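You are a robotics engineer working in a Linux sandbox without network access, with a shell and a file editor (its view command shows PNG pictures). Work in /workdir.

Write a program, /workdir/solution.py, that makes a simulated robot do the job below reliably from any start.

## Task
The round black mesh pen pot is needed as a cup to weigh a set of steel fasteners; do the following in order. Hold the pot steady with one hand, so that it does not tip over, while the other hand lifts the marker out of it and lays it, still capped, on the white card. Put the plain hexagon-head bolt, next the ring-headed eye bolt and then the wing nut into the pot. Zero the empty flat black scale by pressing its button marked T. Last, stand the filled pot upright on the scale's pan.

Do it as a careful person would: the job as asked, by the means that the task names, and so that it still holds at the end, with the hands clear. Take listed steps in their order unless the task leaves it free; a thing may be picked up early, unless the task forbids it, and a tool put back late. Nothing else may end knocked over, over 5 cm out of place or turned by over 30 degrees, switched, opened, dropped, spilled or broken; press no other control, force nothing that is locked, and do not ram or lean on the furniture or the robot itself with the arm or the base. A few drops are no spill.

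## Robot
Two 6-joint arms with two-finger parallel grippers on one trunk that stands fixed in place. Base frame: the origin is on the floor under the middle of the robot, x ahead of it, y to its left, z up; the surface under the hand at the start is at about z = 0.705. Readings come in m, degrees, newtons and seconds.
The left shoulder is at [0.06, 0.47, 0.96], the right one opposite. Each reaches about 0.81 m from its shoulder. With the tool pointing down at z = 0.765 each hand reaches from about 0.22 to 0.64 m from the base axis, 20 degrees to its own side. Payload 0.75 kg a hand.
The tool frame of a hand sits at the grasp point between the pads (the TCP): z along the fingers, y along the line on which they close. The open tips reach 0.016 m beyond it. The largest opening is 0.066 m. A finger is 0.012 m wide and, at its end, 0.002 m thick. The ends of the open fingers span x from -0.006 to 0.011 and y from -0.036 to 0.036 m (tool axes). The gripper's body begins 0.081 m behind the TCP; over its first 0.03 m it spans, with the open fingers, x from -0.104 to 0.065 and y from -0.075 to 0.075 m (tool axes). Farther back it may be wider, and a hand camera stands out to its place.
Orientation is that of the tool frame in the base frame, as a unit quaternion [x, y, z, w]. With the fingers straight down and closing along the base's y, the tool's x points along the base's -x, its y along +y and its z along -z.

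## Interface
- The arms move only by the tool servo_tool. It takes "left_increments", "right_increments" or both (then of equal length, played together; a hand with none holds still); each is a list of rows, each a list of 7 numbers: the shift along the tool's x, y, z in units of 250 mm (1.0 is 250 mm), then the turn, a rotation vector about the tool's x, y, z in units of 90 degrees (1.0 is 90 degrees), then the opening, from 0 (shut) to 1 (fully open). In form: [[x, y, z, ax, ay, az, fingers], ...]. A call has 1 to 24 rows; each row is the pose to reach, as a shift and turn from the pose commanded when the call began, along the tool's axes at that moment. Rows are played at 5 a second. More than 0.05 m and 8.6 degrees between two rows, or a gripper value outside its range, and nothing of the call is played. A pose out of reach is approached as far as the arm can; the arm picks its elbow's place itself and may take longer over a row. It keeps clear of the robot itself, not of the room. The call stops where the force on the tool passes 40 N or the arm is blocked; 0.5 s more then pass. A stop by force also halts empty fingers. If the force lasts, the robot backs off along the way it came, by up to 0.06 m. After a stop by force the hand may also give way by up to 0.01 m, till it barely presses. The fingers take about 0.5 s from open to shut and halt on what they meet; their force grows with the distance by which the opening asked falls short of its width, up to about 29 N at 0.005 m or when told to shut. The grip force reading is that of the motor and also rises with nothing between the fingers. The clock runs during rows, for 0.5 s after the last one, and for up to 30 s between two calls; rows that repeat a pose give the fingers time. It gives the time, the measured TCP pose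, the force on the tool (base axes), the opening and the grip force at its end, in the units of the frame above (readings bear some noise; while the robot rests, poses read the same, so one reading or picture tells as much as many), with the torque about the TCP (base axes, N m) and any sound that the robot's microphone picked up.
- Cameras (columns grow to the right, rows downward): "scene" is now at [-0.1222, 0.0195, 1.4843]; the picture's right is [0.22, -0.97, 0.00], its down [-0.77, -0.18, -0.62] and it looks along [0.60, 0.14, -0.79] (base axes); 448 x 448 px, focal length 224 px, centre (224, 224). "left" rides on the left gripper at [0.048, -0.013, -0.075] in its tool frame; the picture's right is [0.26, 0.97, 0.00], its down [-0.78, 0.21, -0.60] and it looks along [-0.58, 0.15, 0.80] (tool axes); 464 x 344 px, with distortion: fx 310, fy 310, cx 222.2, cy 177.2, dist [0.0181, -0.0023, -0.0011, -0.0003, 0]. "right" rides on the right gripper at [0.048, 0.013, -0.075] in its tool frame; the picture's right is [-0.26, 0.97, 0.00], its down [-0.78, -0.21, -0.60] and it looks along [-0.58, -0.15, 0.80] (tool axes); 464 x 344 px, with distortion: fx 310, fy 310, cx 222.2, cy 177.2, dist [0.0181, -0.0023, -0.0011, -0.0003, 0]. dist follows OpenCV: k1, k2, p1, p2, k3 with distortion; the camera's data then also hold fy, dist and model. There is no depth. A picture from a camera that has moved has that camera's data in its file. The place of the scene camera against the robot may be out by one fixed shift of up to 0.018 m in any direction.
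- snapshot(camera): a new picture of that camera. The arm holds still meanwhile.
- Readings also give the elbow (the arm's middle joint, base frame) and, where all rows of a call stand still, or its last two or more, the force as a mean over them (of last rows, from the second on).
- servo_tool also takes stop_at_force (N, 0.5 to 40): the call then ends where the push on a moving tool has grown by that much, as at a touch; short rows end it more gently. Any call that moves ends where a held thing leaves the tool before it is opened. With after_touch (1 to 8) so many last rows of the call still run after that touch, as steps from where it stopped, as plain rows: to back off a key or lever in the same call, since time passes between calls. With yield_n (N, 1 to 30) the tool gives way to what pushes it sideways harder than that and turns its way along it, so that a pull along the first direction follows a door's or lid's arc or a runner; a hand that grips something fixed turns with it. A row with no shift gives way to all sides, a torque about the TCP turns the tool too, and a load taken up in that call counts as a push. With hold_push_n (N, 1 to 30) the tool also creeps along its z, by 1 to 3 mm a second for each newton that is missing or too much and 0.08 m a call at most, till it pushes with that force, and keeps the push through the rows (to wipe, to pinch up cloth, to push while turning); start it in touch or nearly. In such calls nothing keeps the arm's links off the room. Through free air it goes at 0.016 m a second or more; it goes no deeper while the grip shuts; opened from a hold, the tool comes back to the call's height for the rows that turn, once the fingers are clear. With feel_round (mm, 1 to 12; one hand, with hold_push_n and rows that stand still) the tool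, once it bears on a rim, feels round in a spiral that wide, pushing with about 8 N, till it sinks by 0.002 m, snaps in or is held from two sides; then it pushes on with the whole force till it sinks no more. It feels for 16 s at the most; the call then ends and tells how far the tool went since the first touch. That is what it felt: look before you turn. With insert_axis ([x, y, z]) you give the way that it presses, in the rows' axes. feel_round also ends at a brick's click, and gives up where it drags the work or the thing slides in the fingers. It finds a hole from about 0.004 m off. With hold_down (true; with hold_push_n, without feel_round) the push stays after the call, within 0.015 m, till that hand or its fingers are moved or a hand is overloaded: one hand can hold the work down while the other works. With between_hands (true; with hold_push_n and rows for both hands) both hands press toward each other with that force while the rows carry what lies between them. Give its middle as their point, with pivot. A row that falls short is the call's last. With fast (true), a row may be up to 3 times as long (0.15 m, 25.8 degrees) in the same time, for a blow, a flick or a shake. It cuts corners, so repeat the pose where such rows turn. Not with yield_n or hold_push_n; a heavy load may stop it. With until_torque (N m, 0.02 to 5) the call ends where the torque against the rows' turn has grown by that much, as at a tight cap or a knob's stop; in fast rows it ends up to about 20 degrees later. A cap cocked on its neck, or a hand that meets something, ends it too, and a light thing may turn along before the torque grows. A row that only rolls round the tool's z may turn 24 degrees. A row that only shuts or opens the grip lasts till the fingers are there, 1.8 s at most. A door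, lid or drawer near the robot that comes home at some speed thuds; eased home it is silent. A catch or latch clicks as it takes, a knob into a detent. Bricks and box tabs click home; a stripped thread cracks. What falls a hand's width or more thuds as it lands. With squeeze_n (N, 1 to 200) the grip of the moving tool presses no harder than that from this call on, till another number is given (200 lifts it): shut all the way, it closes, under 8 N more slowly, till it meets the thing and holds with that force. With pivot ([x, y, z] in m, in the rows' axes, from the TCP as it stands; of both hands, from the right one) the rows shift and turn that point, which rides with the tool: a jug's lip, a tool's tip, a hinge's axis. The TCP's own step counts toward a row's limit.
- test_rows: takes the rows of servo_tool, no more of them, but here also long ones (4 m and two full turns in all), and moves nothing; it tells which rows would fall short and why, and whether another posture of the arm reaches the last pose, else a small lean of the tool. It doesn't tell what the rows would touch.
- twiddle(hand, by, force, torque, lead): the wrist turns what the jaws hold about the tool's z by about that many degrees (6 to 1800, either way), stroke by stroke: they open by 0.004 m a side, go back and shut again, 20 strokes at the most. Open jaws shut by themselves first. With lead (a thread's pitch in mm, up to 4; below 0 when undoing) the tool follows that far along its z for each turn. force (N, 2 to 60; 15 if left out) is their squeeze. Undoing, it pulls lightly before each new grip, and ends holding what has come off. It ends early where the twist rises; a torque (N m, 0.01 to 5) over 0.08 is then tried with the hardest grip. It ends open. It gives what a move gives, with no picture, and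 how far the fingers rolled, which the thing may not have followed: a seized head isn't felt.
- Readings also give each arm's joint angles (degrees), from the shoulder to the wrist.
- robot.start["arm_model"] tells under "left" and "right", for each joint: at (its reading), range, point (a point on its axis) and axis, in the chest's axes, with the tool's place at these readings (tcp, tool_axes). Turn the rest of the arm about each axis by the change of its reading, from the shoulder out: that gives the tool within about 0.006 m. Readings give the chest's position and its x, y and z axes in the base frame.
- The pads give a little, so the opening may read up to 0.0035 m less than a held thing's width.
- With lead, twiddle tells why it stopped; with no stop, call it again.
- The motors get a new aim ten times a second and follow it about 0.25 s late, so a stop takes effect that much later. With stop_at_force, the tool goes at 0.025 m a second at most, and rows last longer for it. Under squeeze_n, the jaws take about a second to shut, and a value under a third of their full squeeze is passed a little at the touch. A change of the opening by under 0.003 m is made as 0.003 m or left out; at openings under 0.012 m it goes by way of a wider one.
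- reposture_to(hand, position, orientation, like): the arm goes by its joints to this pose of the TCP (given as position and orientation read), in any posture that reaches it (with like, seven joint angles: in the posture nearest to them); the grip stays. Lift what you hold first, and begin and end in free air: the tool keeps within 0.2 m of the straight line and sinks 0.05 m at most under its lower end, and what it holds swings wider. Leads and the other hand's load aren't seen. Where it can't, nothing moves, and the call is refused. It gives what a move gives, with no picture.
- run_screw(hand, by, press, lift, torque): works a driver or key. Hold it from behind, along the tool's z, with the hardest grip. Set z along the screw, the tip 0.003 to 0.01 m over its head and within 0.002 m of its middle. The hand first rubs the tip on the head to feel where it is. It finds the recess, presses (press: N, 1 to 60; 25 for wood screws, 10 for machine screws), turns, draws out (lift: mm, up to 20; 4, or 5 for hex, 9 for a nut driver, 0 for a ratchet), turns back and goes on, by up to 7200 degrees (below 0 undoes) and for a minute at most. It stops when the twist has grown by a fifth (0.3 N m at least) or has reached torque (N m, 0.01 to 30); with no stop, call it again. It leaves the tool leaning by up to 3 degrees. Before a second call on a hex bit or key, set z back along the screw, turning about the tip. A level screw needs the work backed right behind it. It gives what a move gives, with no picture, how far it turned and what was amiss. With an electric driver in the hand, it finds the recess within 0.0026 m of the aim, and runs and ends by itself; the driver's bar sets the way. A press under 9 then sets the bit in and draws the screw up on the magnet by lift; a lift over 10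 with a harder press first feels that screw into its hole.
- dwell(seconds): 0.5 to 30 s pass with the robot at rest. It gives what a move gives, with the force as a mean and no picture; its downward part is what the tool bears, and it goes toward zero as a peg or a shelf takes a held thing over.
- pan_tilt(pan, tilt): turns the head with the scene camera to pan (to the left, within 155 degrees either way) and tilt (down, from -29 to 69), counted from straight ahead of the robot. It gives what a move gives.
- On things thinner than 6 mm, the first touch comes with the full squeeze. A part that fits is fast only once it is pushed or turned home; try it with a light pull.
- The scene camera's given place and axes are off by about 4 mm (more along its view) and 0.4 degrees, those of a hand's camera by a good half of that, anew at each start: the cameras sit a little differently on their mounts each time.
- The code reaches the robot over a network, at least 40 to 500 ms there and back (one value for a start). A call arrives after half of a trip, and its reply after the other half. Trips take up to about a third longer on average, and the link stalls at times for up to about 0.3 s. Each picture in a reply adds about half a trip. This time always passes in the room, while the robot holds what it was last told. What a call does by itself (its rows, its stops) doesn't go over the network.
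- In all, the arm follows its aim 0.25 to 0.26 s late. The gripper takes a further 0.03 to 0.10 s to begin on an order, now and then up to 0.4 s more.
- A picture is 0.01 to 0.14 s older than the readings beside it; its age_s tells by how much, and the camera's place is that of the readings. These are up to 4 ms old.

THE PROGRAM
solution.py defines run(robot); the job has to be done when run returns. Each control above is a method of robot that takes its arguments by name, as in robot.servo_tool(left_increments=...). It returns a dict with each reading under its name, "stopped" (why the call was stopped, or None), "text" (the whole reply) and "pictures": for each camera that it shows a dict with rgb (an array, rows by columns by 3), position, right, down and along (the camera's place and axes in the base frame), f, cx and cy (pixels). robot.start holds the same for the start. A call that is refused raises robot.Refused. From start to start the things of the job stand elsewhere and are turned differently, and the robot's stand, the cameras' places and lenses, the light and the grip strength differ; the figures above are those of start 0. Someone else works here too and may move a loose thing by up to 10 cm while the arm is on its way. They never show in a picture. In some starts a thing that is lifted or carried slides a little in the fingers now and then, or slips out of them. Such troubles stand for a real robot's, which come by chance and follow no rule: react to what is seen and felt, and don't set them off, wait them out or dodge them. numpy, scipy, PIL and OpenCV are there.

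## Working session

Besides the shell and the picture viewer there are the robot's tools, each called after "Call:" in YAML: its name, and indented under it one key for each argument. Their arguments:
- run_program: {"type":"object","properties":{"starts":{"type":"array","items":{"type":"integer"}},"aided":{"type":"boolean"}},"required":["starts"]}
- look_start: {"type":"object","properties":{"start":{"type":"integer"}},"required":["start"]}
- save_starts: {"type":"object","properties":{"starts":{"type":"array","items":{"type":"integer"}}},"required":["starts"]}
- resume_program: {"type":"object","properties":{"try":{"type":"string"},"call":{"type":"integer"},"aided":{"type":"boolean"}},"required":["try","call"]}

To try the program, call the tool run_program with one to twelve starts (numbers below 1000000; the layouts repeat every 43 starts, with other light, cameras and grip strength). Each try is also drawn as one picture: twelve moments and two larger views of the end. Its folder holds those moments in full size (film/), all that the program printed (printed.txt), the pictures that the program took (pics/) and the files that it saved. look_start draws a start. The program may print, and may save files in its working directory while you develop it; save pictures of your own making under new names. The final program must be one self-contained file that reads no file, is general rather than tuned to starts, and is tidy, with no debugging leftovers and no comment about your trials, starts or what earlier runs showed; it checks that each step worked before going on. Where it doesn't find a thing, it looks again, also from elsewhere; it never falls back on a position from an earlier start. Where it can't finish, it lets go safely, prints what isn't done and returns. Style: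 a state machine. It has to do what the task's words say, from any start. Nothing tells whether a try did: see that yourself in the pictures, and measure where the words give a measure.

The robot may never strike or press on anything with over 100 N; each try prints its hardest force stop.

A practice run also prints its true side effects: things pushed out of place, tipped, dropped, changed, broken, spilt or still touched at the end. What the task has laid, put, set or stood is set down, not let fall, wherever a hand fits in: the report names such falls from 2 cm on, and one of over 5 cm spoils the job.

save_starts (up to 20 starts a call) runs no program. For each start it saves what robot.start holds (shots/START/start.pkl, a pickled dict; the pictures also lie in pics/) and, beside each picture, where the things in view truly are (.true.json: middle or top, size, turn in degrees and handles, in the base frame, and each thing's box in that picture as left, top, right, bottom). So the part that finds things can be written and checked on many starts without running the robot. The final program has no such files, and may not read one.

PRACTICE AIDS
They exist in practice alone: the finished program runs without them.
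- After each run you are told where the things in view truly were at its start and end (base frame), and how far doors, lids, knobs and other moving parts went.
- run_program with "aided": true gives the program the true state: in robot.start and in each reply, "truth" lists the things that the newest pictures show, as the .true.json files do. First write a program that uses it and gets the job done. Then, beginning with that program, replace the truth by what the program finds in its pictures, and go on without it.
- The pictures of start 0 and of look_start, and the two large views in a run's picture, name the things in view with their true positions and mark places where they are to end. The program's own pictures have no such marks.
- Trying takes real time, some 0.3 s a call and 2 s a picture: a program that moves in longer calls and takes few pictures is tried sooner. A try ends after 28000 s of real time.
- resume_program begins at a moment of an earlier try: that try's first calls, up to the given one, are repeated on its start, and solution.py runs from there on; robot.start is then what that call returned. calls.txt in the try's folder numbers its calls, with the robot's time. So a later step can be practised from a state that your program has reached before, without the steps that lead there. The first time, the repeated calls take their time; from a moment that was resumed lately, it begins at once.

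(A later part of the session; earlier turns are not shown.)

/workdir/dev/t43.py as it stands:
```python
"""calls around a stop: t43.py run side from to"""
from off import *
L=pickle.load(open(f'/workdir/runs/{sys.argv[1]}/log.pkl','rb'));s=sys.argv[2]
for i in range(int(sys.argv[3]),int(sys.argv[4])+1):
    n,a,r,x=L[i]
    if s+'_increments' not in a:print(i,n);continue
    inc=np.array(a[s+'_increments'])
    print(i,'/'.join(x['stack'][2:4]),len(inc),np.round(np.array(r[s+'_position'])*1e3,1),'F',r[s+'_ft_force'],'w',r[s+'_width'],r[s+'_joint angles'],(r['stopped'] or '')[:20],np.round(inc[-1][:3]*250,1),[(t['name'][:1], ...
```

```bash
cd /workdir/dev; python3 t43.py 025_start319 right 129 237 | cut -c1-170; python3 pics.py 025_start319 4 1 118 121 128 132 150 153 161 180 184 199 205 230
```

```text
129 route/go 24 [ 648.4 -178.2  806.3] F [-21.7, -11.5, 3.7] w 0.026 [25.9, 53.7, 0.0, 58.0, 2.5, 37.9, -40.7]  [-33.4  17.4  34. ] []
130 route/go 4 [ 652.2 -179.7  804. ] F [-22.1, -11.2, 3.0] w 0.026 [26.0, 54.6, 0.0, 56.5, 0.8, 38.6, -53.8]  [ 2.3 -2.   3.5] []
131 approach/pick 6 [ 649.7 -180.6  750.7] F [-12.1, -5.6, 5.4] w 0.026 [26.1, 60.2, 0.0, 56.1, 0.5, 34.3, -53.9]  [16.7 23.1 45.1] []
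132 snapshot
133 lower/pick 5 [ 650.1 -180.1  727.8] F [-16.0, -8.7, 7.0] w 0.026 [26.1, 63.0, 0.0, 55.1, 0.5, 32.2, -54.2]  [ 6.   8.6 20.2] []
134 lower/pick 3 [ 650.9 -179.2  724.1] F [-20.1, -10.2, 7.4] w 0.026 [26.1, 63.7, 0.0, 54.5, 0.5, 32.1, -54.2]  [0.9 0.9 2.9] []
135 lower/pick 3 [ 652.1 -178.6  723.6] F [2.3, 0.9, 6.5] w 0.026 [26.1, 63.8, 0.0, 54.7, 0.5, 31.1, -54.3]  [3.5 3.7 4.7] []
136 lower/pick 3 [ 652.2 -178.7  723.5] F [-7.9, -5.1, 9.7] w 0.0257 [26.2, 63.8, 0.0, 54.8, 0.0, 31.0, -53.5]  [2.5 2.2 1.5] []
137 pick/pick_fastener 3 [ 652.1 -177.8  723.8] F [-15.6, -7.1, 6.3] w 0.026 [26.2, 63.9, 0.0, 54.5, 0.0, 31.5, -53.9]  [-6.4 -6.6 -5.2] []
138 pick/pick_fastener 4 [ 652.2 -177.6  723.8] F [-18.0, -8.3, 5.3] w 0.0149 [26.3, 63.9, 0.0, 54.4, 0.1, 31.5, -54.0]  [0. 0. 0.] []
139 lower/pick 3 [ 651.4 -178.   721.4] F [-4.3, -0.7, 6.9] w 0.0149 [26.3, 64.1, 0.0, 54.4, 0.1, 31.4, -53.7]  [5.1 4.4 4.8] []
140 lower/pick 3 [ 651.4 -178.   721.4] F [-7.9, -2.8, 7.5] w 0.0149 [26.1, 64.1, 0.0, 54.4, 1.0, 31.4, -54.5]  [2.5 1.3 1.6] []
141 lower/pick 3 [ 652.2 -179.3  721.2] F [-8.5, -4.1, 8.5] w 0.0146 [26.1, 64.1, 0.0, 54.3, 0.0, 31.6, -53.7]  [3.  1.4 1.7] []
142 lower/pick 3 [ 653.1 -179.4  721.3] F [14.8, 7.1, 6.2] w 0.0143 [26.1, 64.1, 0.0, 54.6, 0.0, 30.8, -53.7]  [1.8 2.5 1.7] []
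143 pick/pick_fastener 2 [ 653.2 -179.4  721.5] F [-19.0, -8.8, 9.0] w 0.0146 [26.1, 64.4, 0.0, 53.6, 0.0, 32.1, -53.7]  [-3.6 -5.7 -3. ] []
144 grip/pick 4 [ 652.6 -181.1  718.3] F [-7.7, -4.2, 5.9] w 0.0 [26.1, 64.9, 0.0, 53.2, -0.4, 32.6, -53.3]  [0. 0. 0.] []
145 grip/pick 4 [ 657.  -183.2  721.6] F [-4.2, -3.6, 6.5] w 0.0143 [25.8, 64.8, 0.0, 53.0, -0.6, 32.3, -53.3]  [ 0. -0. -0.] []
146 rise/recover 9 [ 647.  -182.6  782.9] F [21.4, 10.6, -7.8] w 0.0149 [26.1, 56.3, 0.0, 56.9, -0.2, 38.2, -53.5]  [-31.2 -34.9 -81. ] []
147 route/go 18 [ 637.2 -180.4  782.9] F [21.9, 12.0, -7.6] w 0.0657 [29.9, 53.4, 0.0, 64.8, -20.7, 31.4, -146.9]  [-1.2  8.4 -3.5] []
148 snapshot
149 route/go 8 [ 636.7 -139.8  831.9] F [-11.1, -12.0, 2.4] w 0.0657 [38.7, 53.3, 0.0, 61.8, -54.5, 39.2, -141.7]  [ 21.6 -38.6 -22.9] []
150 snapshot
151 route/go 24 [ 674.4 -181.9  803. ] F [-7.0, -2.5, 4.4] w 0.0257 [26.9, 55.7, 0.0, 57.7, -12.3, 29.4, -24.6]  [-27.7  33.3  54.7] []
152 approach/pick 6 [ 673.9 -185.3  749.5] F [-15.6, -8.0, 6.7] w 0.0257 [26.8, 61.7, 0.0, 56.4, -14.8, 25.7, -21.9]  [26.7 20.4 40.9] []
153 snapshot
154 lower/pick 5 [ 674.1 -185.3  736.4] F [3.0, 2.4, 1.3] w 0.0257 [26.8, 63.5, 0.0, 55.6, -15.4, 24.8, -21.0] stopped in row 5 (ri [10.6  9.3 18.6] []
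155 rise/recover 7 [ 673.8 -183.6  791.2] F [17.5, 9.9, -9.8] w 0.0257 [26.8, 56.9, 0.0, 57.5, -12.7, 29.0, -24.3]  [-35.3 -32.7 -56. ] []
156 route/go 21 [ 666.  -177.3  798.2] F [-7.7, -5.9, -1.4] w 0.0657 [30.7, 56.9, 0.0, 57.0, -31.3, 34.2, -141.0]  [-2.4 14.5 -0.9] []
157 snapshot
158 route/go 20 [ 670.3 -186.1  784.7] F [17.3, 10.7, -8.2] w 0.0257 [28.5, 56.5, 0.0, 61.1, -28.5, 26.2, -12.2]  [ 0.5 11.6  6.7] []
159 approach/pick 6 [ 673.1 -186.4  756.9] F [-14.5, -8.9, 7.8] w 0.0257 [28.5, 60.1, 0.0, 60.5, -33.9, 22.6, -5.5]  [25.2 27.8 38.8] []
160 approach/pick 3 [ 673.  -185.8  752.6] F [-16.3, -9.6, 7.9] w 0.0257 [28.4, 60.6, 0.0, 60.2, -33.3, 22.4, -6.5]  [1.5 2.1 3.5] []
161 snapshot
162 lower/pick 5 [ 675.  -184.2  734.2] F [-15.4, -7.2, 10.5] w 0.0257 [28.4, 63.4, 0.0, 58.5, -35.2, 21.0, -4.4]  [10.2 11.4 17.8] []
163 lower/pick 3 [ 675.3 -183.7  732.4] F [-12.5, -5.6, 10.0] w 0.0257 [28.5, 63.7, 0.0, 58.3, -36.0, 21.0, -3.4]  [3.5 1.9 2.1] []
164 lower/pick 3 [ 673.3 -184.3  728.3] F [-3.1, 0.7, 6.2] w 0.0257 [28.6, 64.1, 0.0, 58.3, -35.9, 21.2, -3.5]  [4.  1.3 0.8] []
165 lower/pick 3 [ 673.3 -184.1  727.2] F [-8.0, -0.6, 9.7] w 0.0257 [28.6, 64.2, 0.0, 58.3, -36.7, 21.2, -2.7]  [2.9 0.2 2.2] []
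166 lower/pick 3 [ 672.6 -183.8  724.9] F [-15.2, -5.1, 11.5] w 0.0254 [28.6, 64.4, 0.0, 58.1, -35.5, 21.1, -3.7]  [3.1 0.1 2.2] []
167 lower/pick 3 [ 673.5 -182.9  724.7] F [-15.1, -3.7, 12.4] w 0.0254 [28.6, 64.5, 0.0, 58.2, -37.4, 20.4, -2.1]  [ 3.1 -0.5  2.6] []
168 lower/pick 3 [ 673.5 -182.8  724.6] F [-20.6, -4.3, 14.1] w 0.0254 [28.6, 64.6, 0.0, 57.9, -36.3, 20.8, -3.2]  [ 4.2 -0.3  1.9] []
169 pick/pick_fastener 2 [ 673.8 -182.9  724.8] F [-17.3, -6.4, 12.8] w 0.0257 [28.7, 64.7, 0.0, 57.9, -37.2, 20.9, -2.5]  [-8.3  0.8 -3.7] []
170 pick/pick_fastener 4 [ 672.8 -183.3  722.4] F [-16.8, -4.8, 10.6] w 0.0149 [28.7, 64.9, 0.0, 57.7, -36.3, 21.2, -3.4]  [-0. -0. -0.] []
171 lower/pick 3 [ 672.9 -183.1  722.1] F [-14.0, -1.6, 13.6] w 0.0149 [28.7, 64.9, 0.0, 57.7, -36.2, 21.2, -3.4]  [ 4.  -0.1  3.2] []
172 lower/pick 3 [ 674.9 -183.3  722.1] F [-5.7, 4.1, 11.8] w 0.0146 [28.7, 65.1, 0.0, 57.7, -39.1, 20.4, 0.0]  [ 3.3 -0.2  2.2] []
173 lower/pick 3 [ 674.4 -182.8  721.7] F [-7.0, 5.9, 10.3] w 0.0136 [28.5, 65.1, 0.0, 57.7, -35.9, 20.2, -2.6]  [4.3 0.9 1.1] []
174 lower/pick 3 [ 674.5 -182.2  721.9] F [-9.4, 3.5, 8.0] w 0.0136 [28.7, 65.1, 0.0, 57.8, -37.8, 20.3, -1.8]  [4.5 0.1 1.2] []
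175 pick/pick_fastener 2 [ 674.7 -182.3  722. ] F [-17.0, -4.4, 11.7] w 0.0143 [28.6, 65.2, 0.0, 57.3, -36.2, 20.8, -3.1]  [-9.6 -0.1 -2.5] []
176 grip/pick 4 [ 674.3 -182.4  720.7] F [2.3, 10.1, 7.7] w 0.0 [28.7, 65.5, 0.0, 56.9, -35.7, 21.2, -3.8]  [0. 0. 0.] []
177 grip/pick 4 [ 675.9 -184.   722.1] F [-3.2, 5.1, 9.7] w 0.0143 [28.5, 65.4, 0.0, 56.9, -35.9, 21.1, -3.4]  [0. 0. 0.] []
178 rise/recover 10 [ 677.  -197.7  791.9] F [19.6, 10.4, -9.9] w 0.0149 [27.3, 55.9, 0.0, 61.3, -28.4, 26.0, -13.2]  [-46.5 -58.5 -78.5] []
179 route/go 20 [ 666.7 -176.5  806.9] F [-8.9, -6.2, 1.0] w 0.0657 [30.8, 55.9, 0.0, 57.4, -31.4, 34.0, -140.6]  [-14.5  22.4  -4.3] []
180 snapshot
181 route/go 19 [ 681.9 -185.5  798.6] F [13.7, 6.9, -1.8] w 0.0257 [24.2, 55.8, 0.0, 60.0, 3.4, 22.8, -55.1]  [ 6.7 15.5 13.5] []
182 approach/pick 6 [ 680.8 -188.1  753.7] F [-20.1, -7.6, 7.0] w 0.0257 [23.9, 60.8, 0.0, 59.2, 5.1, 19.0, -56.5]  [26.1 27.9 38.7] []
183 approach/pick 3 [ 682.5 -188.   751.8] F [-20.0, -7.2, 7.3] w 0.0257 [23.9, 61.4, 0.0, 58.6, 5.2, 19.0, -56.6]  [0.9 0.9 2.6] []
184 snapshot
185 lower/pick 5 [ 683.6 -188.2  735.7] F [-26.6, -11.5, 15.2] w 0.0257 [23.8, 63.6, 0.0, 57.5, 5.5, 17.6, -56.9]  [10.2 12.9 17.6] []
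186 lower/pick 3 [ 685.2 -188.3  736. ] F [-0.5, 0.0, 3.4] w 0.0257 [23.7, 63.8, 0.0, 57.0, 5.8, 17.8, -56.8] stopped in row 3 (ri [2.6 4.6 3.9] []
187 rise/recover 7 [ 682.6 -189.2  792.1] F [21.6, 9.6, -9.3] w 0.0257 [23.9, 56.5, 0.0, 60.0, 3.4, 22.3, -55.1]  [-33.4 -36.2 -54.6] []
188 route/go 19 [ 666.6 -186.1  823. ] F [-0.1, -0.1, -7.8] w 0.0657 [30.0, 54.0, 0.0, 57.3, -28.3, 37.0, -144.8]  [-18.9  -5.3 -32.7] []
189 snapshot
190 route/go 19 [ 684.5 -184.4  813.5] F [-0.3, 1.2, 4.0] w 0.0257 [24.2, 54.5, 0.0, 60.3, 2.8, 22.4, -54.9]  [-19.6   4.2  40.9] []
191 approach/pick 7 [ 680.7 -189.1  747.1] F [-22.3, -7.5, 6.3] w 0.0257 [23.7, 61.6, 0.0, 59.0, 6.3, 18.6, -57.2]  [31.  33.8 43.9] []
192 approach/pick 5 [ 682.5 -190.6  748.6] F [2.1, -0.1, -7.6] w 0.0257 [23.8, 61.6, 0.0, 58.6, 4.3, 19.0, -55.7]  [-17.7 -20.  -17. ] []
193 approach/pick 3 [ 682.  -189.2  749.5] F [0.9, -0.2, -7.7] w 0.0257 [23.9, 61.5, 0.0, 58.5, 3.7, 19.1, -55.1]  [-2.5  0.6 -0.7] []
194 snapshot
195 lower/pick 7 [ 683.5 -187.6  738.3] F [-19.2, -9.4, 9.4] w 0.0257 [23.9, 63.2, 0.0, 57.9, 5.5, 17.2, -56.9]  [19.9 25.6 27.1] []
196 lower/pick 3 [ 684.8 -187.7  736. ] F [-0.8, -0.1, 2.8] w 0.0257 [23.7, 63.8, 0.0, 57.0, 7.0, 17.8, -58.4] stopped in row 3 (ri [4.  5.4 5.4] []
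197 rise/recover 7 [ 682.7 -189.7  791.7] F [18.9, 6.2, -9.3] w 0.0257 [23.8, 56.5, 0.0, 60.1, 3.9, 22.3, -55.9]  [-33.  -36.8 -54.5] []
198 route/go 19 [ 666.9 -185.6  824.4] F [0.1, -2.4, -6.9] w 0.0657 [29.9, 53.9, 0.0, 57.1, -27.8, 37.2, -145.5]  [-18.9  -5.3 -32.7] []
199 snapshot
200 route/go 19 [ 685.2 -184.6  813.9] F [3.5, 1.9, 3.9] w 0.0257 [24.2, 54.5, 0.0, 60.1, 3.2, 22.6, -54.9]  [-19.6   4.2  40.9] []
201 approach/pick 7 [ 679.6 -188.8  745.3] F [-19.2, -7.6, 7.4] w 0.0257 [23.9, 61.7, 0.0, 58.8, 4.9, 19.2, -56.2]  [31.  34.6 43.8] []
202 approach/pick 4 [ 681.3 -189.1  746.5] F [18.3, 8.3, -9.0] w 0.0257 [23.9, 61.7, 0.0, 58.8, 4.3, 18.5, -55.6]  [-16.  -19.2 -15.5] []
203 approach/pick 3 [ 680.6 -188.8  746.9] F [3.4, 1.2, -9.4] w 0.0257 [23.9, 61.7, 0.0, 58.7, 4.4, 18.9, -55.7]  [-2.3 -1.4 -1.7] []
204 approach/pick 3 [ 681.7 -187.3  750.4] F [5.0, 2.6, -9.7] w 0.0257 [23.9, 61.5, 0.0, 58.5, 5.3, 19.2, -57.0]  [-2.  -1.8 -1.3] []
205 snapshot
206 lower/pick 7 [ 683.7 -187.7  736. ] F [-22.6, -9.1, 10.2] w 0.0257 [23.8, 63.5, 0.0, 57.5, 6.2, 17.6, -57.6]  [23.2 27.  28.3] []
207 lower/pick 3 [ 685.  -188.3  736.4] F [-21.4, -8.4, 13.8] w 0.0257 [23.8, 63.6, 0.0, 57.4, 5.2, 17.1, -56.6]  [3.1 4.7 3.9] []
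208 lower/pick 3 [ 685.  -188.5  736.3] F [-10.2, -5.7, 11.4] w 0.0257 [23.9, 63.6, 0.0, 57.4, 4.4, 17.2, -56.1]  [1.1 4.3 0.3] []
209 lower/pick 3 [ 684.5 -188.1  736.1] F [-7.3, -4.8, 11.1] w 0.0257 [23.8, 63.6, 0.0, 57.4, 5.3, 17.4, -57.2]  [0.9 4.4 0.4] []
210 lower/pick 3 [ 684.4 -188.2  736.2] F [9.1, 0.7, 8.2] w 0.0257 [23.8, 63.6, 0.0, 57.4, 5.3, 17.4, -57.3]  [1.3 3.8 0.6] []
211 pick/pick_fastener 3 [ 684.1 -188.4  735.3] F [-22.1, -9.7, 13.9] w 0.0257 [23.8, 63.9, 0.0, 56.7, 5.0, 18.6, -56.6]  [ -3.4 -11.8  -1.9] []
212 rise/recover 9 [ 684.5 -187.   796.3] F [22.3, 9.0, -10.1] w 0.0257 [24.0, 56.4, 0.0, 59.6, 3.4, 22.3, -54.9]  [-44.  -49.5 -66.7] []
213 route/go 19 [ 667.3 -184.9  825.2] F [9.7, 4.9, -7.0] w 0.0657 [30.0, 53.9, 0.0, 57.0, -28.1, 37.1, -145.2]  [-15.3  -3.2 -31.4] []
214 snapshot
215 route/go 19 [ 684.9 -184.3  813.9] F [3.6, 3.2, 4.3] w 0.0257 [24.1, 54.6, 0.0, 60.0, 4.1, 22.8, -55.8]  [-19.6   4.2  40.9] []
216 approach/pick 7 [ 679.  -189.4  745.5] F [-18.7, -7.4, 7.7] w 0.0257 [24.0, 61.5, 0.0, 59.2, 4.0, 18.9, -55.3]  [31.1 34.4 43.9] []
217 approach/pick 5 [ 681.1 -188.3  748.3] F [-3.0, 0.7, -7.2] w 0.0257 [24.0, 61.5, 0.0, 58.8, 4.6, 18.9, -56.0]  [-17.9 -21.2 -16.7] []
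218 snapshot
219 lower/pick 7 [ 684.1 -188.5  737.4] F [-18.9, -8.2, 8.9] w 0.0257 [23.9, 63.4, 0.0, 57.6, 4.6, 17.4, -56.1]  [19.5 23.7 25.9] []
220 lower/pick 3 [ 685.8 -188.4  736.4] F [-28.2, -13.8, 14.6] w 0.0257 [23.8, 63.7, 0.0, 57.2, 4.5, 17.3, -56.0]  [3.  5.7 4.7] []
221 lower/pick 5 [ 685.1 -188.1  736.3] F [24.0, 8.5, -9.9] w 0.0257 [23.8, 63.7, 0.0, 57.2, 5.4, 17.5, -57.0]  [-19.1 -19.3 -19.1] []
222 lower/pick 3 [ 682.9 -188.2  736. ] F [24.1, 8.1, -9.1] w 0.0257 [23.9, 63.4, 0.0, 57.9, 5.4, 17.1, -56.9]  [1.3 4.3 0.2] []
223 lower/pick 4 [ 680.7 -188.5  734.6] F [-12.5, -7.7, 4.5] w 0.0257 [24.0, 63.4, 0.0, 57.7, 4.7, 18.4, -56.0]  [10.6 14.  10.1] []
224 lower/pick 3 [ 682.5 -188.8  735.4] F [-22.0, -12.2, 10.3] w 0.0257 [24.0, 63.5, 0.0, 57.6, 3.9, 17.9, -55.2]  [0.6 1.  3.1] []
225 lower/pick 3 [ 683.1 -188.   735.6] F [-28.6, -14.3, 12.3] w 0.0257 [23.9, 63.5, 0.0, 57.6, 5.4, 17.6, -57.0]  [0.5 2.5 2. ] []
226 lower/pick 3 [ 683.5 -188.2  735.8] F [-8.6, -7.4, 11.4] w 0.0257 [23.8, 63.5, 0.0, 57.6, 5.4, 17.5, -56.8]  [1.3 2.7 1.4] []
227 pick/pick_fastener 3 [ 683.7 -187.9  736.5] F [-19.4, -10.7, 5.8] w 0.0257 [23.8, 63.6, 0.0, 57.0, 5.3, 18.4, -56.6]  [-3.3 -9.  -5.8] []
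228 rise/recover 8 [ 683.1 -184.6  795.3] F [22.1, 9.5, -9.3] w 0.0257 [24.2, 56.4, 0.0, 59.7, 3.8, 22.2, -55.3]  [-37.4 -42.1 -58.4] []
229 route/go 19 [ 667.2 -185.2  824.2] F [7.1, 3.1, -8.6] w 0.0657 [29.9, 54.0, 0.0, 56.9, -27.7, 37.2, -145.5]  [-13.1  -5.4 -31.7] []
230 snapshot
231 route/go 19 [ 685.2 -184.8  814.7] F [2.6, 0.5, 5.4] w 0.0257 [24.2, 54.4, 0.0, 60.2, 2.9, 22.5, -54.5]  [-19.6   4.2  40.9] []
232 approach/pick 7 [ 678.7 -189.1  745.4] F [-20.0, -7.5, 7.7] w 0.0257 [23.8, 61.5, 0.0, 59.2, 5.6, 18.9, -57.0]  [31.2 35.1 44.4] []
233 approach/pick 3 [ 682.8 -189.2  750.3] F [-15.5, -6.9, 5.9] w 0.0257 [23.8, 61.6, 0.0, 58.3, 4.3, 19.3, -55.7]  [-2.8 -3.5 -1.2] []
234 snapshot
235 lower/pick 5 [ 684.4 -188.6  736. ] F [-26.4, -10.8, 16.2] w 0.0257 [23.8, 63.6, 0.0, 57.4, 5.0, 17.5, -56.3]  [ 8.6 12.6 16.7] []
236 lower/pick 3 [ 684.4 -188.2  735.8] F [-6.1, -1.5, 4.8] w 0.0257 [23.8, 63.7, 0.0, 57.2, 5.9, 17.7, -57.1] stopped in row 3 (ri [2.5 5.3 3.8] []
237 rise/recover 7 [ 682.9 -189.2  791.5] F [22.3, 9.0, -9.6] w 0.0257 [24.0, 56.5, 0.0, 60.0, 2.9, 22.2, -54.4]  [-33.5 -37.1 -54.2] []
```

View /workdir/dev/s.png

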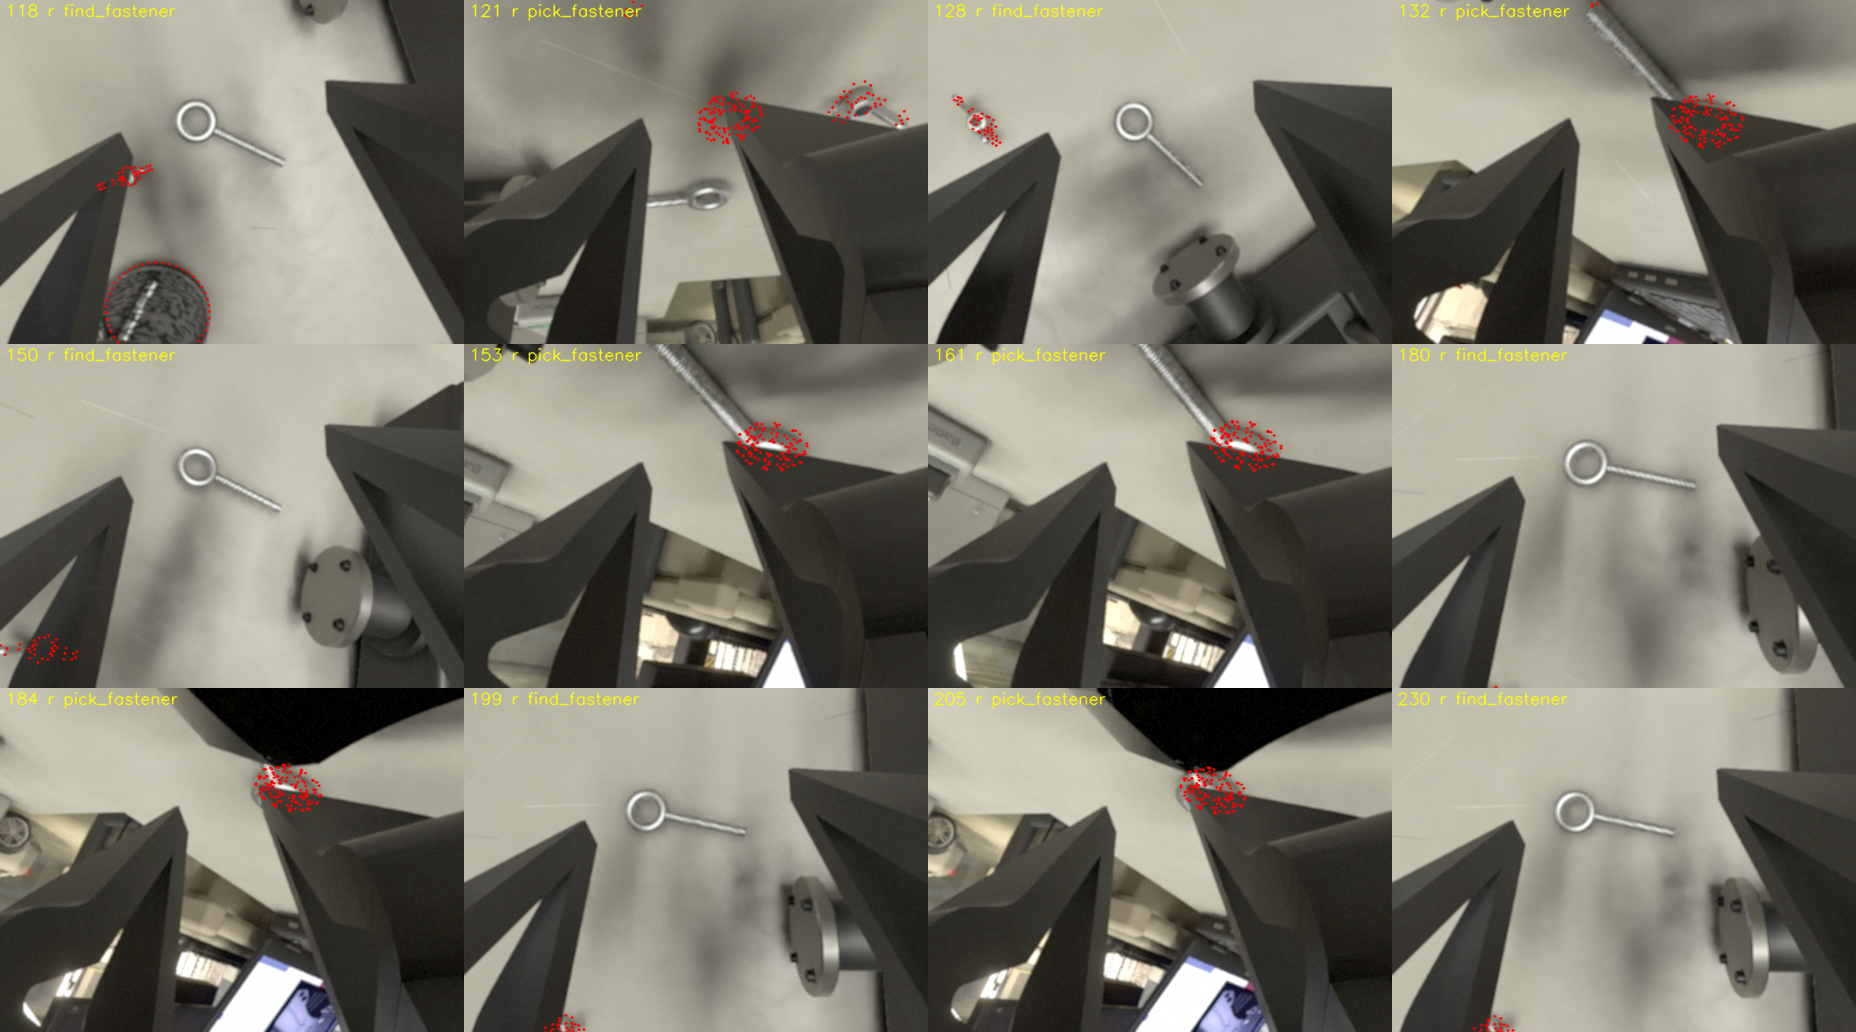

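```bash
cd /workdir; cat parts/p5a_bench.py; sed -n 1,254p parts/p1_geometry.py | sed -n 95,254p
```

```text
# ---------------------------------------------------------------------------------------------
# What is known of the table
# ---------------------------------------------------------------------------------------------

class Clutter:
    """Other things on the table: all space that stands on it and was never seen against bare table."""

    def __init__(self):
        self.grid = Grid(np.subtract(WORK_AREA[0], 0.05), np.add(WORK_AREA[1], 0.05), 0.01)
        self.cells = np.stack([self.grid.points(TABLE + 0.005 + 0.01 * k) for k in range(12)], 2)
        self.seen, self.bare = np.zeros((2, *self.cells.shape[:3]), int)
        self.field = np.ones(self.seen.shape)

    def carve(self, view):
        smooth = cv2.medianBlur(view.rgb, 5)
        tint = smooth / np.percentile(smooth[~view.blind], 75, axis=0)
        bare = tint.min(2) > np.maximum(0.5, 0.78 * tint.max(2))
        pixels = view.project(self.cells)
        seen = view.clear(pixels)
        self.seen += seen
        self.bare += seen & (sample(bare.astype(np.float32), pixels) > 0.5)

    def settle(self, known):
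        """Work out the distances, leaving out the space in and near the known obstacles."""
        unclear = self.bare < np.where(self.seen > 4, 2, 1)
        unclear[gap(self.cells[:, :, :1, None], known)[..., 0] < 0.02] = False
        unclear[..., 0] = cv2.morphologyEx(unclear[..., 0].astype(np.uint8), cv2.MORPH_OPEN, np.ones((3, 3)))
        solid = cv2.morphologyEx(np.cumprod(unclear, axis=2, dtype=np.uint8), cv2.MORPH_CLOSE, disc(2))
        solid = np.pad(solid, ((1, 1), (1, 1), (0, 6)))
        field = np.where(solid, 0.5 - distance_transform_edt(solid), distance_transform_edt(solid == 0) - 0.5)
        self.field = 0.01 * field[1:-1, 1:-1]

    def __call__(self, points):
        index = np.moveaxis((points - self.cells[0, 0, 0]) / 0.01, -1, 0)
        return map_coordinates(self.field, index, order=1, mode="nearest")


TALLEST = 0.14   # how high the table counts as taken before it has been surveyed
SURE = 0.7       # the score from which a fastener that is all in sight is taken for what it looks like


class Bench:
    """The latest places of the things, the clues to the fasteners, and what has not been seen yet."""

    def __init__(self):
        self.things = {}       # what stands or lies on the table, by name
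        self.marker = None     # the marker while it stands in the pot
        self.clues = []
        self.potted = []
        self.clutter = Clutter()
        self.grid = Grid(*WORK_AREA, 0.02)
        self.unseen = np.ones(self.grid.shape)

    def obstacle(self, name):
        thing = self.things[name]
        if name == "pot":
            return tube(thing.p, -1.0, POT_RADIUS, POT_HEIGHT)
        half = {"scale": (*SCALE_HALF, SCALE_HEIGHT), "card": (*CARD_HALF, CARD_HEIGHT)}.get(name)
        half = half or np.abs(np.vstack(SHAPES[thing.form])).max(0)
        return box(thing.p, thing.axes, np.negative(half), half)

    def obstacles(self, without=()):
        if not self.things:
            return [lambda points: points[..., 2] - TABLE - TALLEST]
        found = [self.obstacle(name) for name in self.things if name not in ("card", *without)]
        return found + ([self.marker.obstacle()] if self.marker and "marker" not in without else [])

    def hidden(self, view):
        """The pixels in which known things could be taken for a fastener."""
        solids = [self.marker.corners()] if self.marker else []
        if marker := self.things.get("marker"):
            solids.append(corners_of(marker))
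        if pot := self.things.get("pot"):
            solids.append(rod(pot.p, pot.p + POT_HEIGHT * UP, POT_RADIUS + 0.002, 16))
        if scale := self.things.get("scale"):
            corners = np.stack(choices((-1, 1), (-1, 1), (0, 1)), -1) * (*SCALE_HALF, BUTTON_HEIGHT)
            solids.append(place(scale.p, scale.axes, corners))
        if card := self.things.get("card"):
            corners = place(card.p, card.axes, np.stack(choices((-1, 1), (-1, 1), 0), -1) * (*CARD_HALF, 0) * 0.93)
            solids += [rod(corner, corner + CARD_HEIGHT * UP, 0.014) for corner in corners]
        return view.cover(solids, 3)

    def take_in(self, view):
        """Learn what a picture tells of clutter and fasteners. Gives the fasteners that it seems to show."""
        self.clutter.carve(view)
        self.clutter.settle([DECK] + [self.obstacle(name) for name in ("pot", "scale") if name in self.things])
        if view.camera.name not in SIDES:
            return []
        hidden, eye = self.hidden(view), view.pose()[0]
        cells = self.grid.points(TABLE)
        pixels = view.project(cells[..., None, :] + ring(0.03, 0.0, 6)[0])
        shown = (view.clear(pixels) & (sample(hidden.astype(np.float32), pixels) == 0)).all(-1)
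        self.unseen[shown & (unit(eye - cells)[..., 2] > 0.68)] *= 0.1
        found = sorted(Oddness(view, Grid(*WORK_AREA, 0.001), hidden).fasteners(), key=lambda thing: thing.score)
        self.clues += found
        found = [thing for thing in found if thing.score >= SURE and thing.name not in self.potted]
        self.things.update({thing.name: thing for thing in found if thing.whole})
        return found

    def taken(self, clue, name):
        """Whether something other than the named fastener is known to lie in the place of a clue."""
        others = [self.obstacle(other) for other in (*FASTENERS, "marker") if other != name and other in self.things]
        return gap(clue.point(0, 0, 0.005)[None], others + [self.clutter]) < 0.004

    def on_card(self, clue):
        return "card" in self.things and self.obstacle("card")(clue.p) < 0.005

    def clue(self, name, visited, least, centre, radius):
        """The likeliest place of a fastener by what has been seen, if it ranks high enough; it is given once."""
        def rank(clue):
            looks = sum(level_distance(clue.p, place) < 0.03 for place in visited)
            if looks > 2 * (clue.name == name) or self.taken(clue, name):
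                return 0.0
            return (clue.score + 0.2 * (clue.name == name) - 0.3 * self.on_card(clue)
                    - 0.05 * level_distance(clue.p, centre) / radius)

        ranking = [clue for clue in self.clues if rank(clue) >= least]
        clue = self.things.get(name) or max(ranking, key=rank, default=None)
        if clue:
            self.forget(clue, name)
        return clue

    def agreed_place(self, glimpses):
        """Where a fastener that is never all in sight lies, if three or more glimpses of it agree."""
        glimpses = [clue for clue in glimpses if not self.taken(clue, clue.name) and not self.on_card(clue)]
        groups = [[other for other in glimpses if other.shift_from(glimpse) < 0.01] for glimpse in glimpses]
        group = max(groups, key=len, default=[])
        return max(group, key=lambda glimpse: glimpse.score) if len(group) >= 3 else None

    def forget(self, thing, name):
        self.things.pop(name, None)
        self.clues = [clue for clue in self.clues if clue.shift_from(thing) > 0.03]

    def doubt(self, centre, radius):
        """The table round this place has to be seen anew."""
        self.unseen[level_distance(self.grid.points(TABLE), centre) < radius] = 1.0

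    def next_to_search(self, centre, radius):
        """The middle of the part of the table that is likeliest to show something new."""
        cells = self.grid.points(TABLE)
        near = np.exp(-(level_distance(cells, centre) / radius) ** 2 / 2)
        free = np.where(self.clutter(cells + 0.005 * UP) > 0, 1.0, 0.2)
        usable = (shoulder_distances(cells).min(0) < 0.76) & (cells[..., 0] > DECK_FRONT + 0.02)
        weights = gaussian_filter(self.unseen * near * free * usable, 2.0)
        best = np.unravel_index(weights.argmax(), weights.shape)
        self.unseen[np.linalg.norm(cells - cells[best], axis=-1) < 0.07] *= 0.4
        return cells[best]

    def places_for_pot(self, count=4):
        """Free places on the table, well apart from each other, that both hands reach best."""
        cells = self.grid.points(TABLE).reshape(-1, 3)
        small = [self.obstacle(name) for name in self.things if name in FASTENERS]
        large = [self.obstacle(name) for name in self.things if name not in ("pot", *FASTENERS)] + [self.clutter]
        room = gap(cells[:, None] + 0.005 * UP, large) - POT_RADIUS
        cost = np.where((room > 0.02) & (cells[:, 0] > DECK_FRONT + 0.11), shortfall(room, 0.06), np.inf)
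        cost += 12 * shoulder_distances(cells).max(0) + 3 * np.linalg.norm(cells - self.things["pot"].p, axis=-1)
        if small:
            room = gap(cells[:, None], small) - POT_RADIUS
            cost += np.where(room > 0.03, 6 * shortfall(room, 0.12), np.inf)
        places = []
        while len(places) < count and np.isfinite(cost).any():
            places.append(cells[cost.argmin()])
            cost[np.linalg.norm(cells - places[-1], axis=-1) < 0.05] = np.inf
        return places
    R[..., j, i] = np.sin(angle)
    R[..., i, j] = -np.sin(angle)
    return R


def spin(vector):
    return Rotation.from_rotvec(vector).as_matrix()


def spin_of(R):
    return Rotation.from_matrix(R).as_rotvec()


def flip(R):
    return np.swapaxes(R, -1, -2)


def apply(R, v):
    return np.einsum("...ij,...j->...i", R, v)


def place(p, R, points):
    """Points given in the frames (p, R), in the base frame."""
    return points @ flip(R) + np.asarray(p)[..., None, :]


def tool_frame(z, y):
    """Tool axes with the fingers along z, closing as nearly along y as that allows."""
    z = unit(z)
    y = unit(y - z * dot(y, z)[..., None])
    return np.stack([np.cross(y, z), y, z], -1)


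def choices(*values):
    """Every combination of the values, as one array for each of them."""
    return [a.ravel() for a in np.meshgrid(*values, indexing="ij")]


def pointing_down(yaw, lean, azimuth):
    """Tool axes with the fingers down, turned by yaw and then leant about a level axis."""
    return spin(lean[:, None] * heading(azimuth)) @ turn(2, yaw) @ np.diag([-1.0, 1.0, -1.0])


def arm_points(side, q):
    """Elbow, wrist, TCP and tool axes at the joint angles q."""
    q = np.moveaxis(np.asarray(q, float), -1, 0)
    waist = turn(2, q[0])
    elbow = SHOULDER[side] + UPPER_ARM * (waist @ turn(1, q[1] + UPPER_BEND))[..., 2]
    forearm = waist @ turn(1, q[1] + q[2])
    wrist = elbow + FOREARM * forearm[..., 2]
    R = forearm @ turn(2, q[3]) @ turn(1, q[4]) @ turn(2, q[5])
    return elbow, wrist, wrist + HAND * R[..., 2], R


def forward(side, q):
    return arm_points(side, q)[2:]


def inverse(side, p, R):
    """Joint angles for a tool pose, with the elbow up; out of reach they stretch toward it."""
    w = p - HAND * R[..., 2] - SHOULDER[side]
    bend = np.arccos(np.clip((dot(w, w) - UPPER_ARM ** 2 - FOREARM ** 2) / (2 * UPPER_ARM * FOREARM), -1, 1))
    waist = np.arctan2(w[..., 1], w[..., 0])
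    upper = (np.arctan2(np.hypot(w[..., 0], w[..., 1]), w[..., 2])
             - np.arctan2(FOREARM * np.sin(bend), UPPER_ARM + FOREARM * np.cos(bend)))
    M = flip(turn(2, waist) @ turn(1, upper + bend)) @ R
    return np.stack([waist, upper - UPPER_BEND, bend + UPPER_BEND, np.arctan2(M[..., 1, 2], M[..., 0, 2]),
                     np.arccos(np.clip(M[..., 2, 2], -1, 1)), np.arctan2(M[..., 2, 1], -M[..., 2, 0])], -1)


def joint_margin(q):
    return np.minimum(q - JOINT_LOW, JOINT_HIGH - q).min(-1)


def shoulder_distances(points):
    return np.array([level_distance(points, SHOULDER[side]) for side in SIDES])


def finger_corners(opening):
    """Corners of both fingers' sections in the tool frame: finger, section, corner, xyz."""
    return np.array([[[(x, sign * (y + opening / 2), s[0]) for x in s[1:3] for y in s[3:5]] for s in FINGER]
                     for sign in (-1, 1)])


def finger_points(opening):
    """Points that cover both fingers closely, in the tool frame."""
    corners = finger_corners(opening)
    corners = np.concatenate([corners, (corners[:, :, :2] + corners[:, :, 2:]) / 2], 2)
    return np.concatenate([corners, (corners[:, 1:] + corners[:, :-1]) / 2], 1).reshape(-1, 3)


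def box_surface(low, high, spacing):
    axes = [np.linspace(a, b, int(np.ceil((b - a) / spacing)) + 1) for a, b in zip(low, high)]
    points = np.stack(choices(*axes), -1)
    return points[(np.isclose(points, low) | np.isclose(points, high)).any(1)]


BODY_POINTS = np.vstack([box_surface(low, high, 0.03) for low, high in BODY])


def hand_points(opening):
    return np.vstack([finger_corners(opening).reshape(-1, 3), BODY_POINTS])


# Obstacles are functions that give the distance from points to their surface.

def box(p, R, low, high):
    middle, half = (np.add(low, high)) / 2, np.subtract(high, low) / 2

    def distance(points):
        d = np.abs((points - p) @ R - middle) - half
        return np.linalg.norm(np.maximum(d, 0), axis=-1) + np.minimum(d.max(-1), 0)
    return distance


def capsule(a, b, radius):
    def distance(points):
        along = np.clip((points - a) @ (b - a) / ((b - a) @ (b - a)), 0, 1)
        return np.linalg.norm(points - a - along[..., None] * (b - a), axis=-1) - radius
    return distance


def tube(foot, inner, outer, height):
    def distance(points):
        r = level_distance(points, foot)
        aside, above = np.maximum(r - outer, inner - r), points[..., 2] - foot[2] - height
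        return np.hypot(np.maximum(aside, 0), np.maximum(above, 0)) + np.minimum(np.maximum(aside, above), 0)
    return distance


def table_top(points):
    return points[..., 2] - TABLE


DECK = box(np.zeros(3), np.eye(3), (-0.3, -0.62, 0.7), (DECK_FRONT, 0.62, DECK_TOP))


def arm_obstacles(side, q, opening):
    elbow, wrist, p, R = arm_points(side, q)
    corners = finger_corners(opening)
    fingers = [corners[:, i:j + 1].reshape(-1, 3) for i, j in ((0, 2), (2, 4), (4, 7))]
    return ([box(p, R, low, high) for low, high in BODY] + [box(p, R, f.min(0), f.max(0)) for f in fingers]
            + [capsule(SHOULDER[side], elbow, LINK_RADIUS), capsule(elbow, wrist, LINK_RADIUS)])


def gap(points, obstacles):
    """The least distance between each set of points and the obstacles."""
    return np.min([obstacle(points).min(-1) for obstacle in obstacles], axis=0)


def arm_gap(side, q, points, obstacles):
    """The least distance between the obstacles and the forearm with the given points of the hand."""
    elbow, wrist, p, R = arm_points(side, q)
    forearm = elbow[..., None, :] + np.linspace(0, 1, 7)[:, None] * (wrist - elbow)[..., None, :]
    return np.minimum(gap(place(p, R, points), obstacles), gap(forearm, obstacles) - LINK_RADIUS)


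def shortfall(value, wanted):
    """A cost that is 0 where the value is as large as wanted and 1 where it is 0."""
    return np.maximum(1 - value / wanted, 0) ** 2
```

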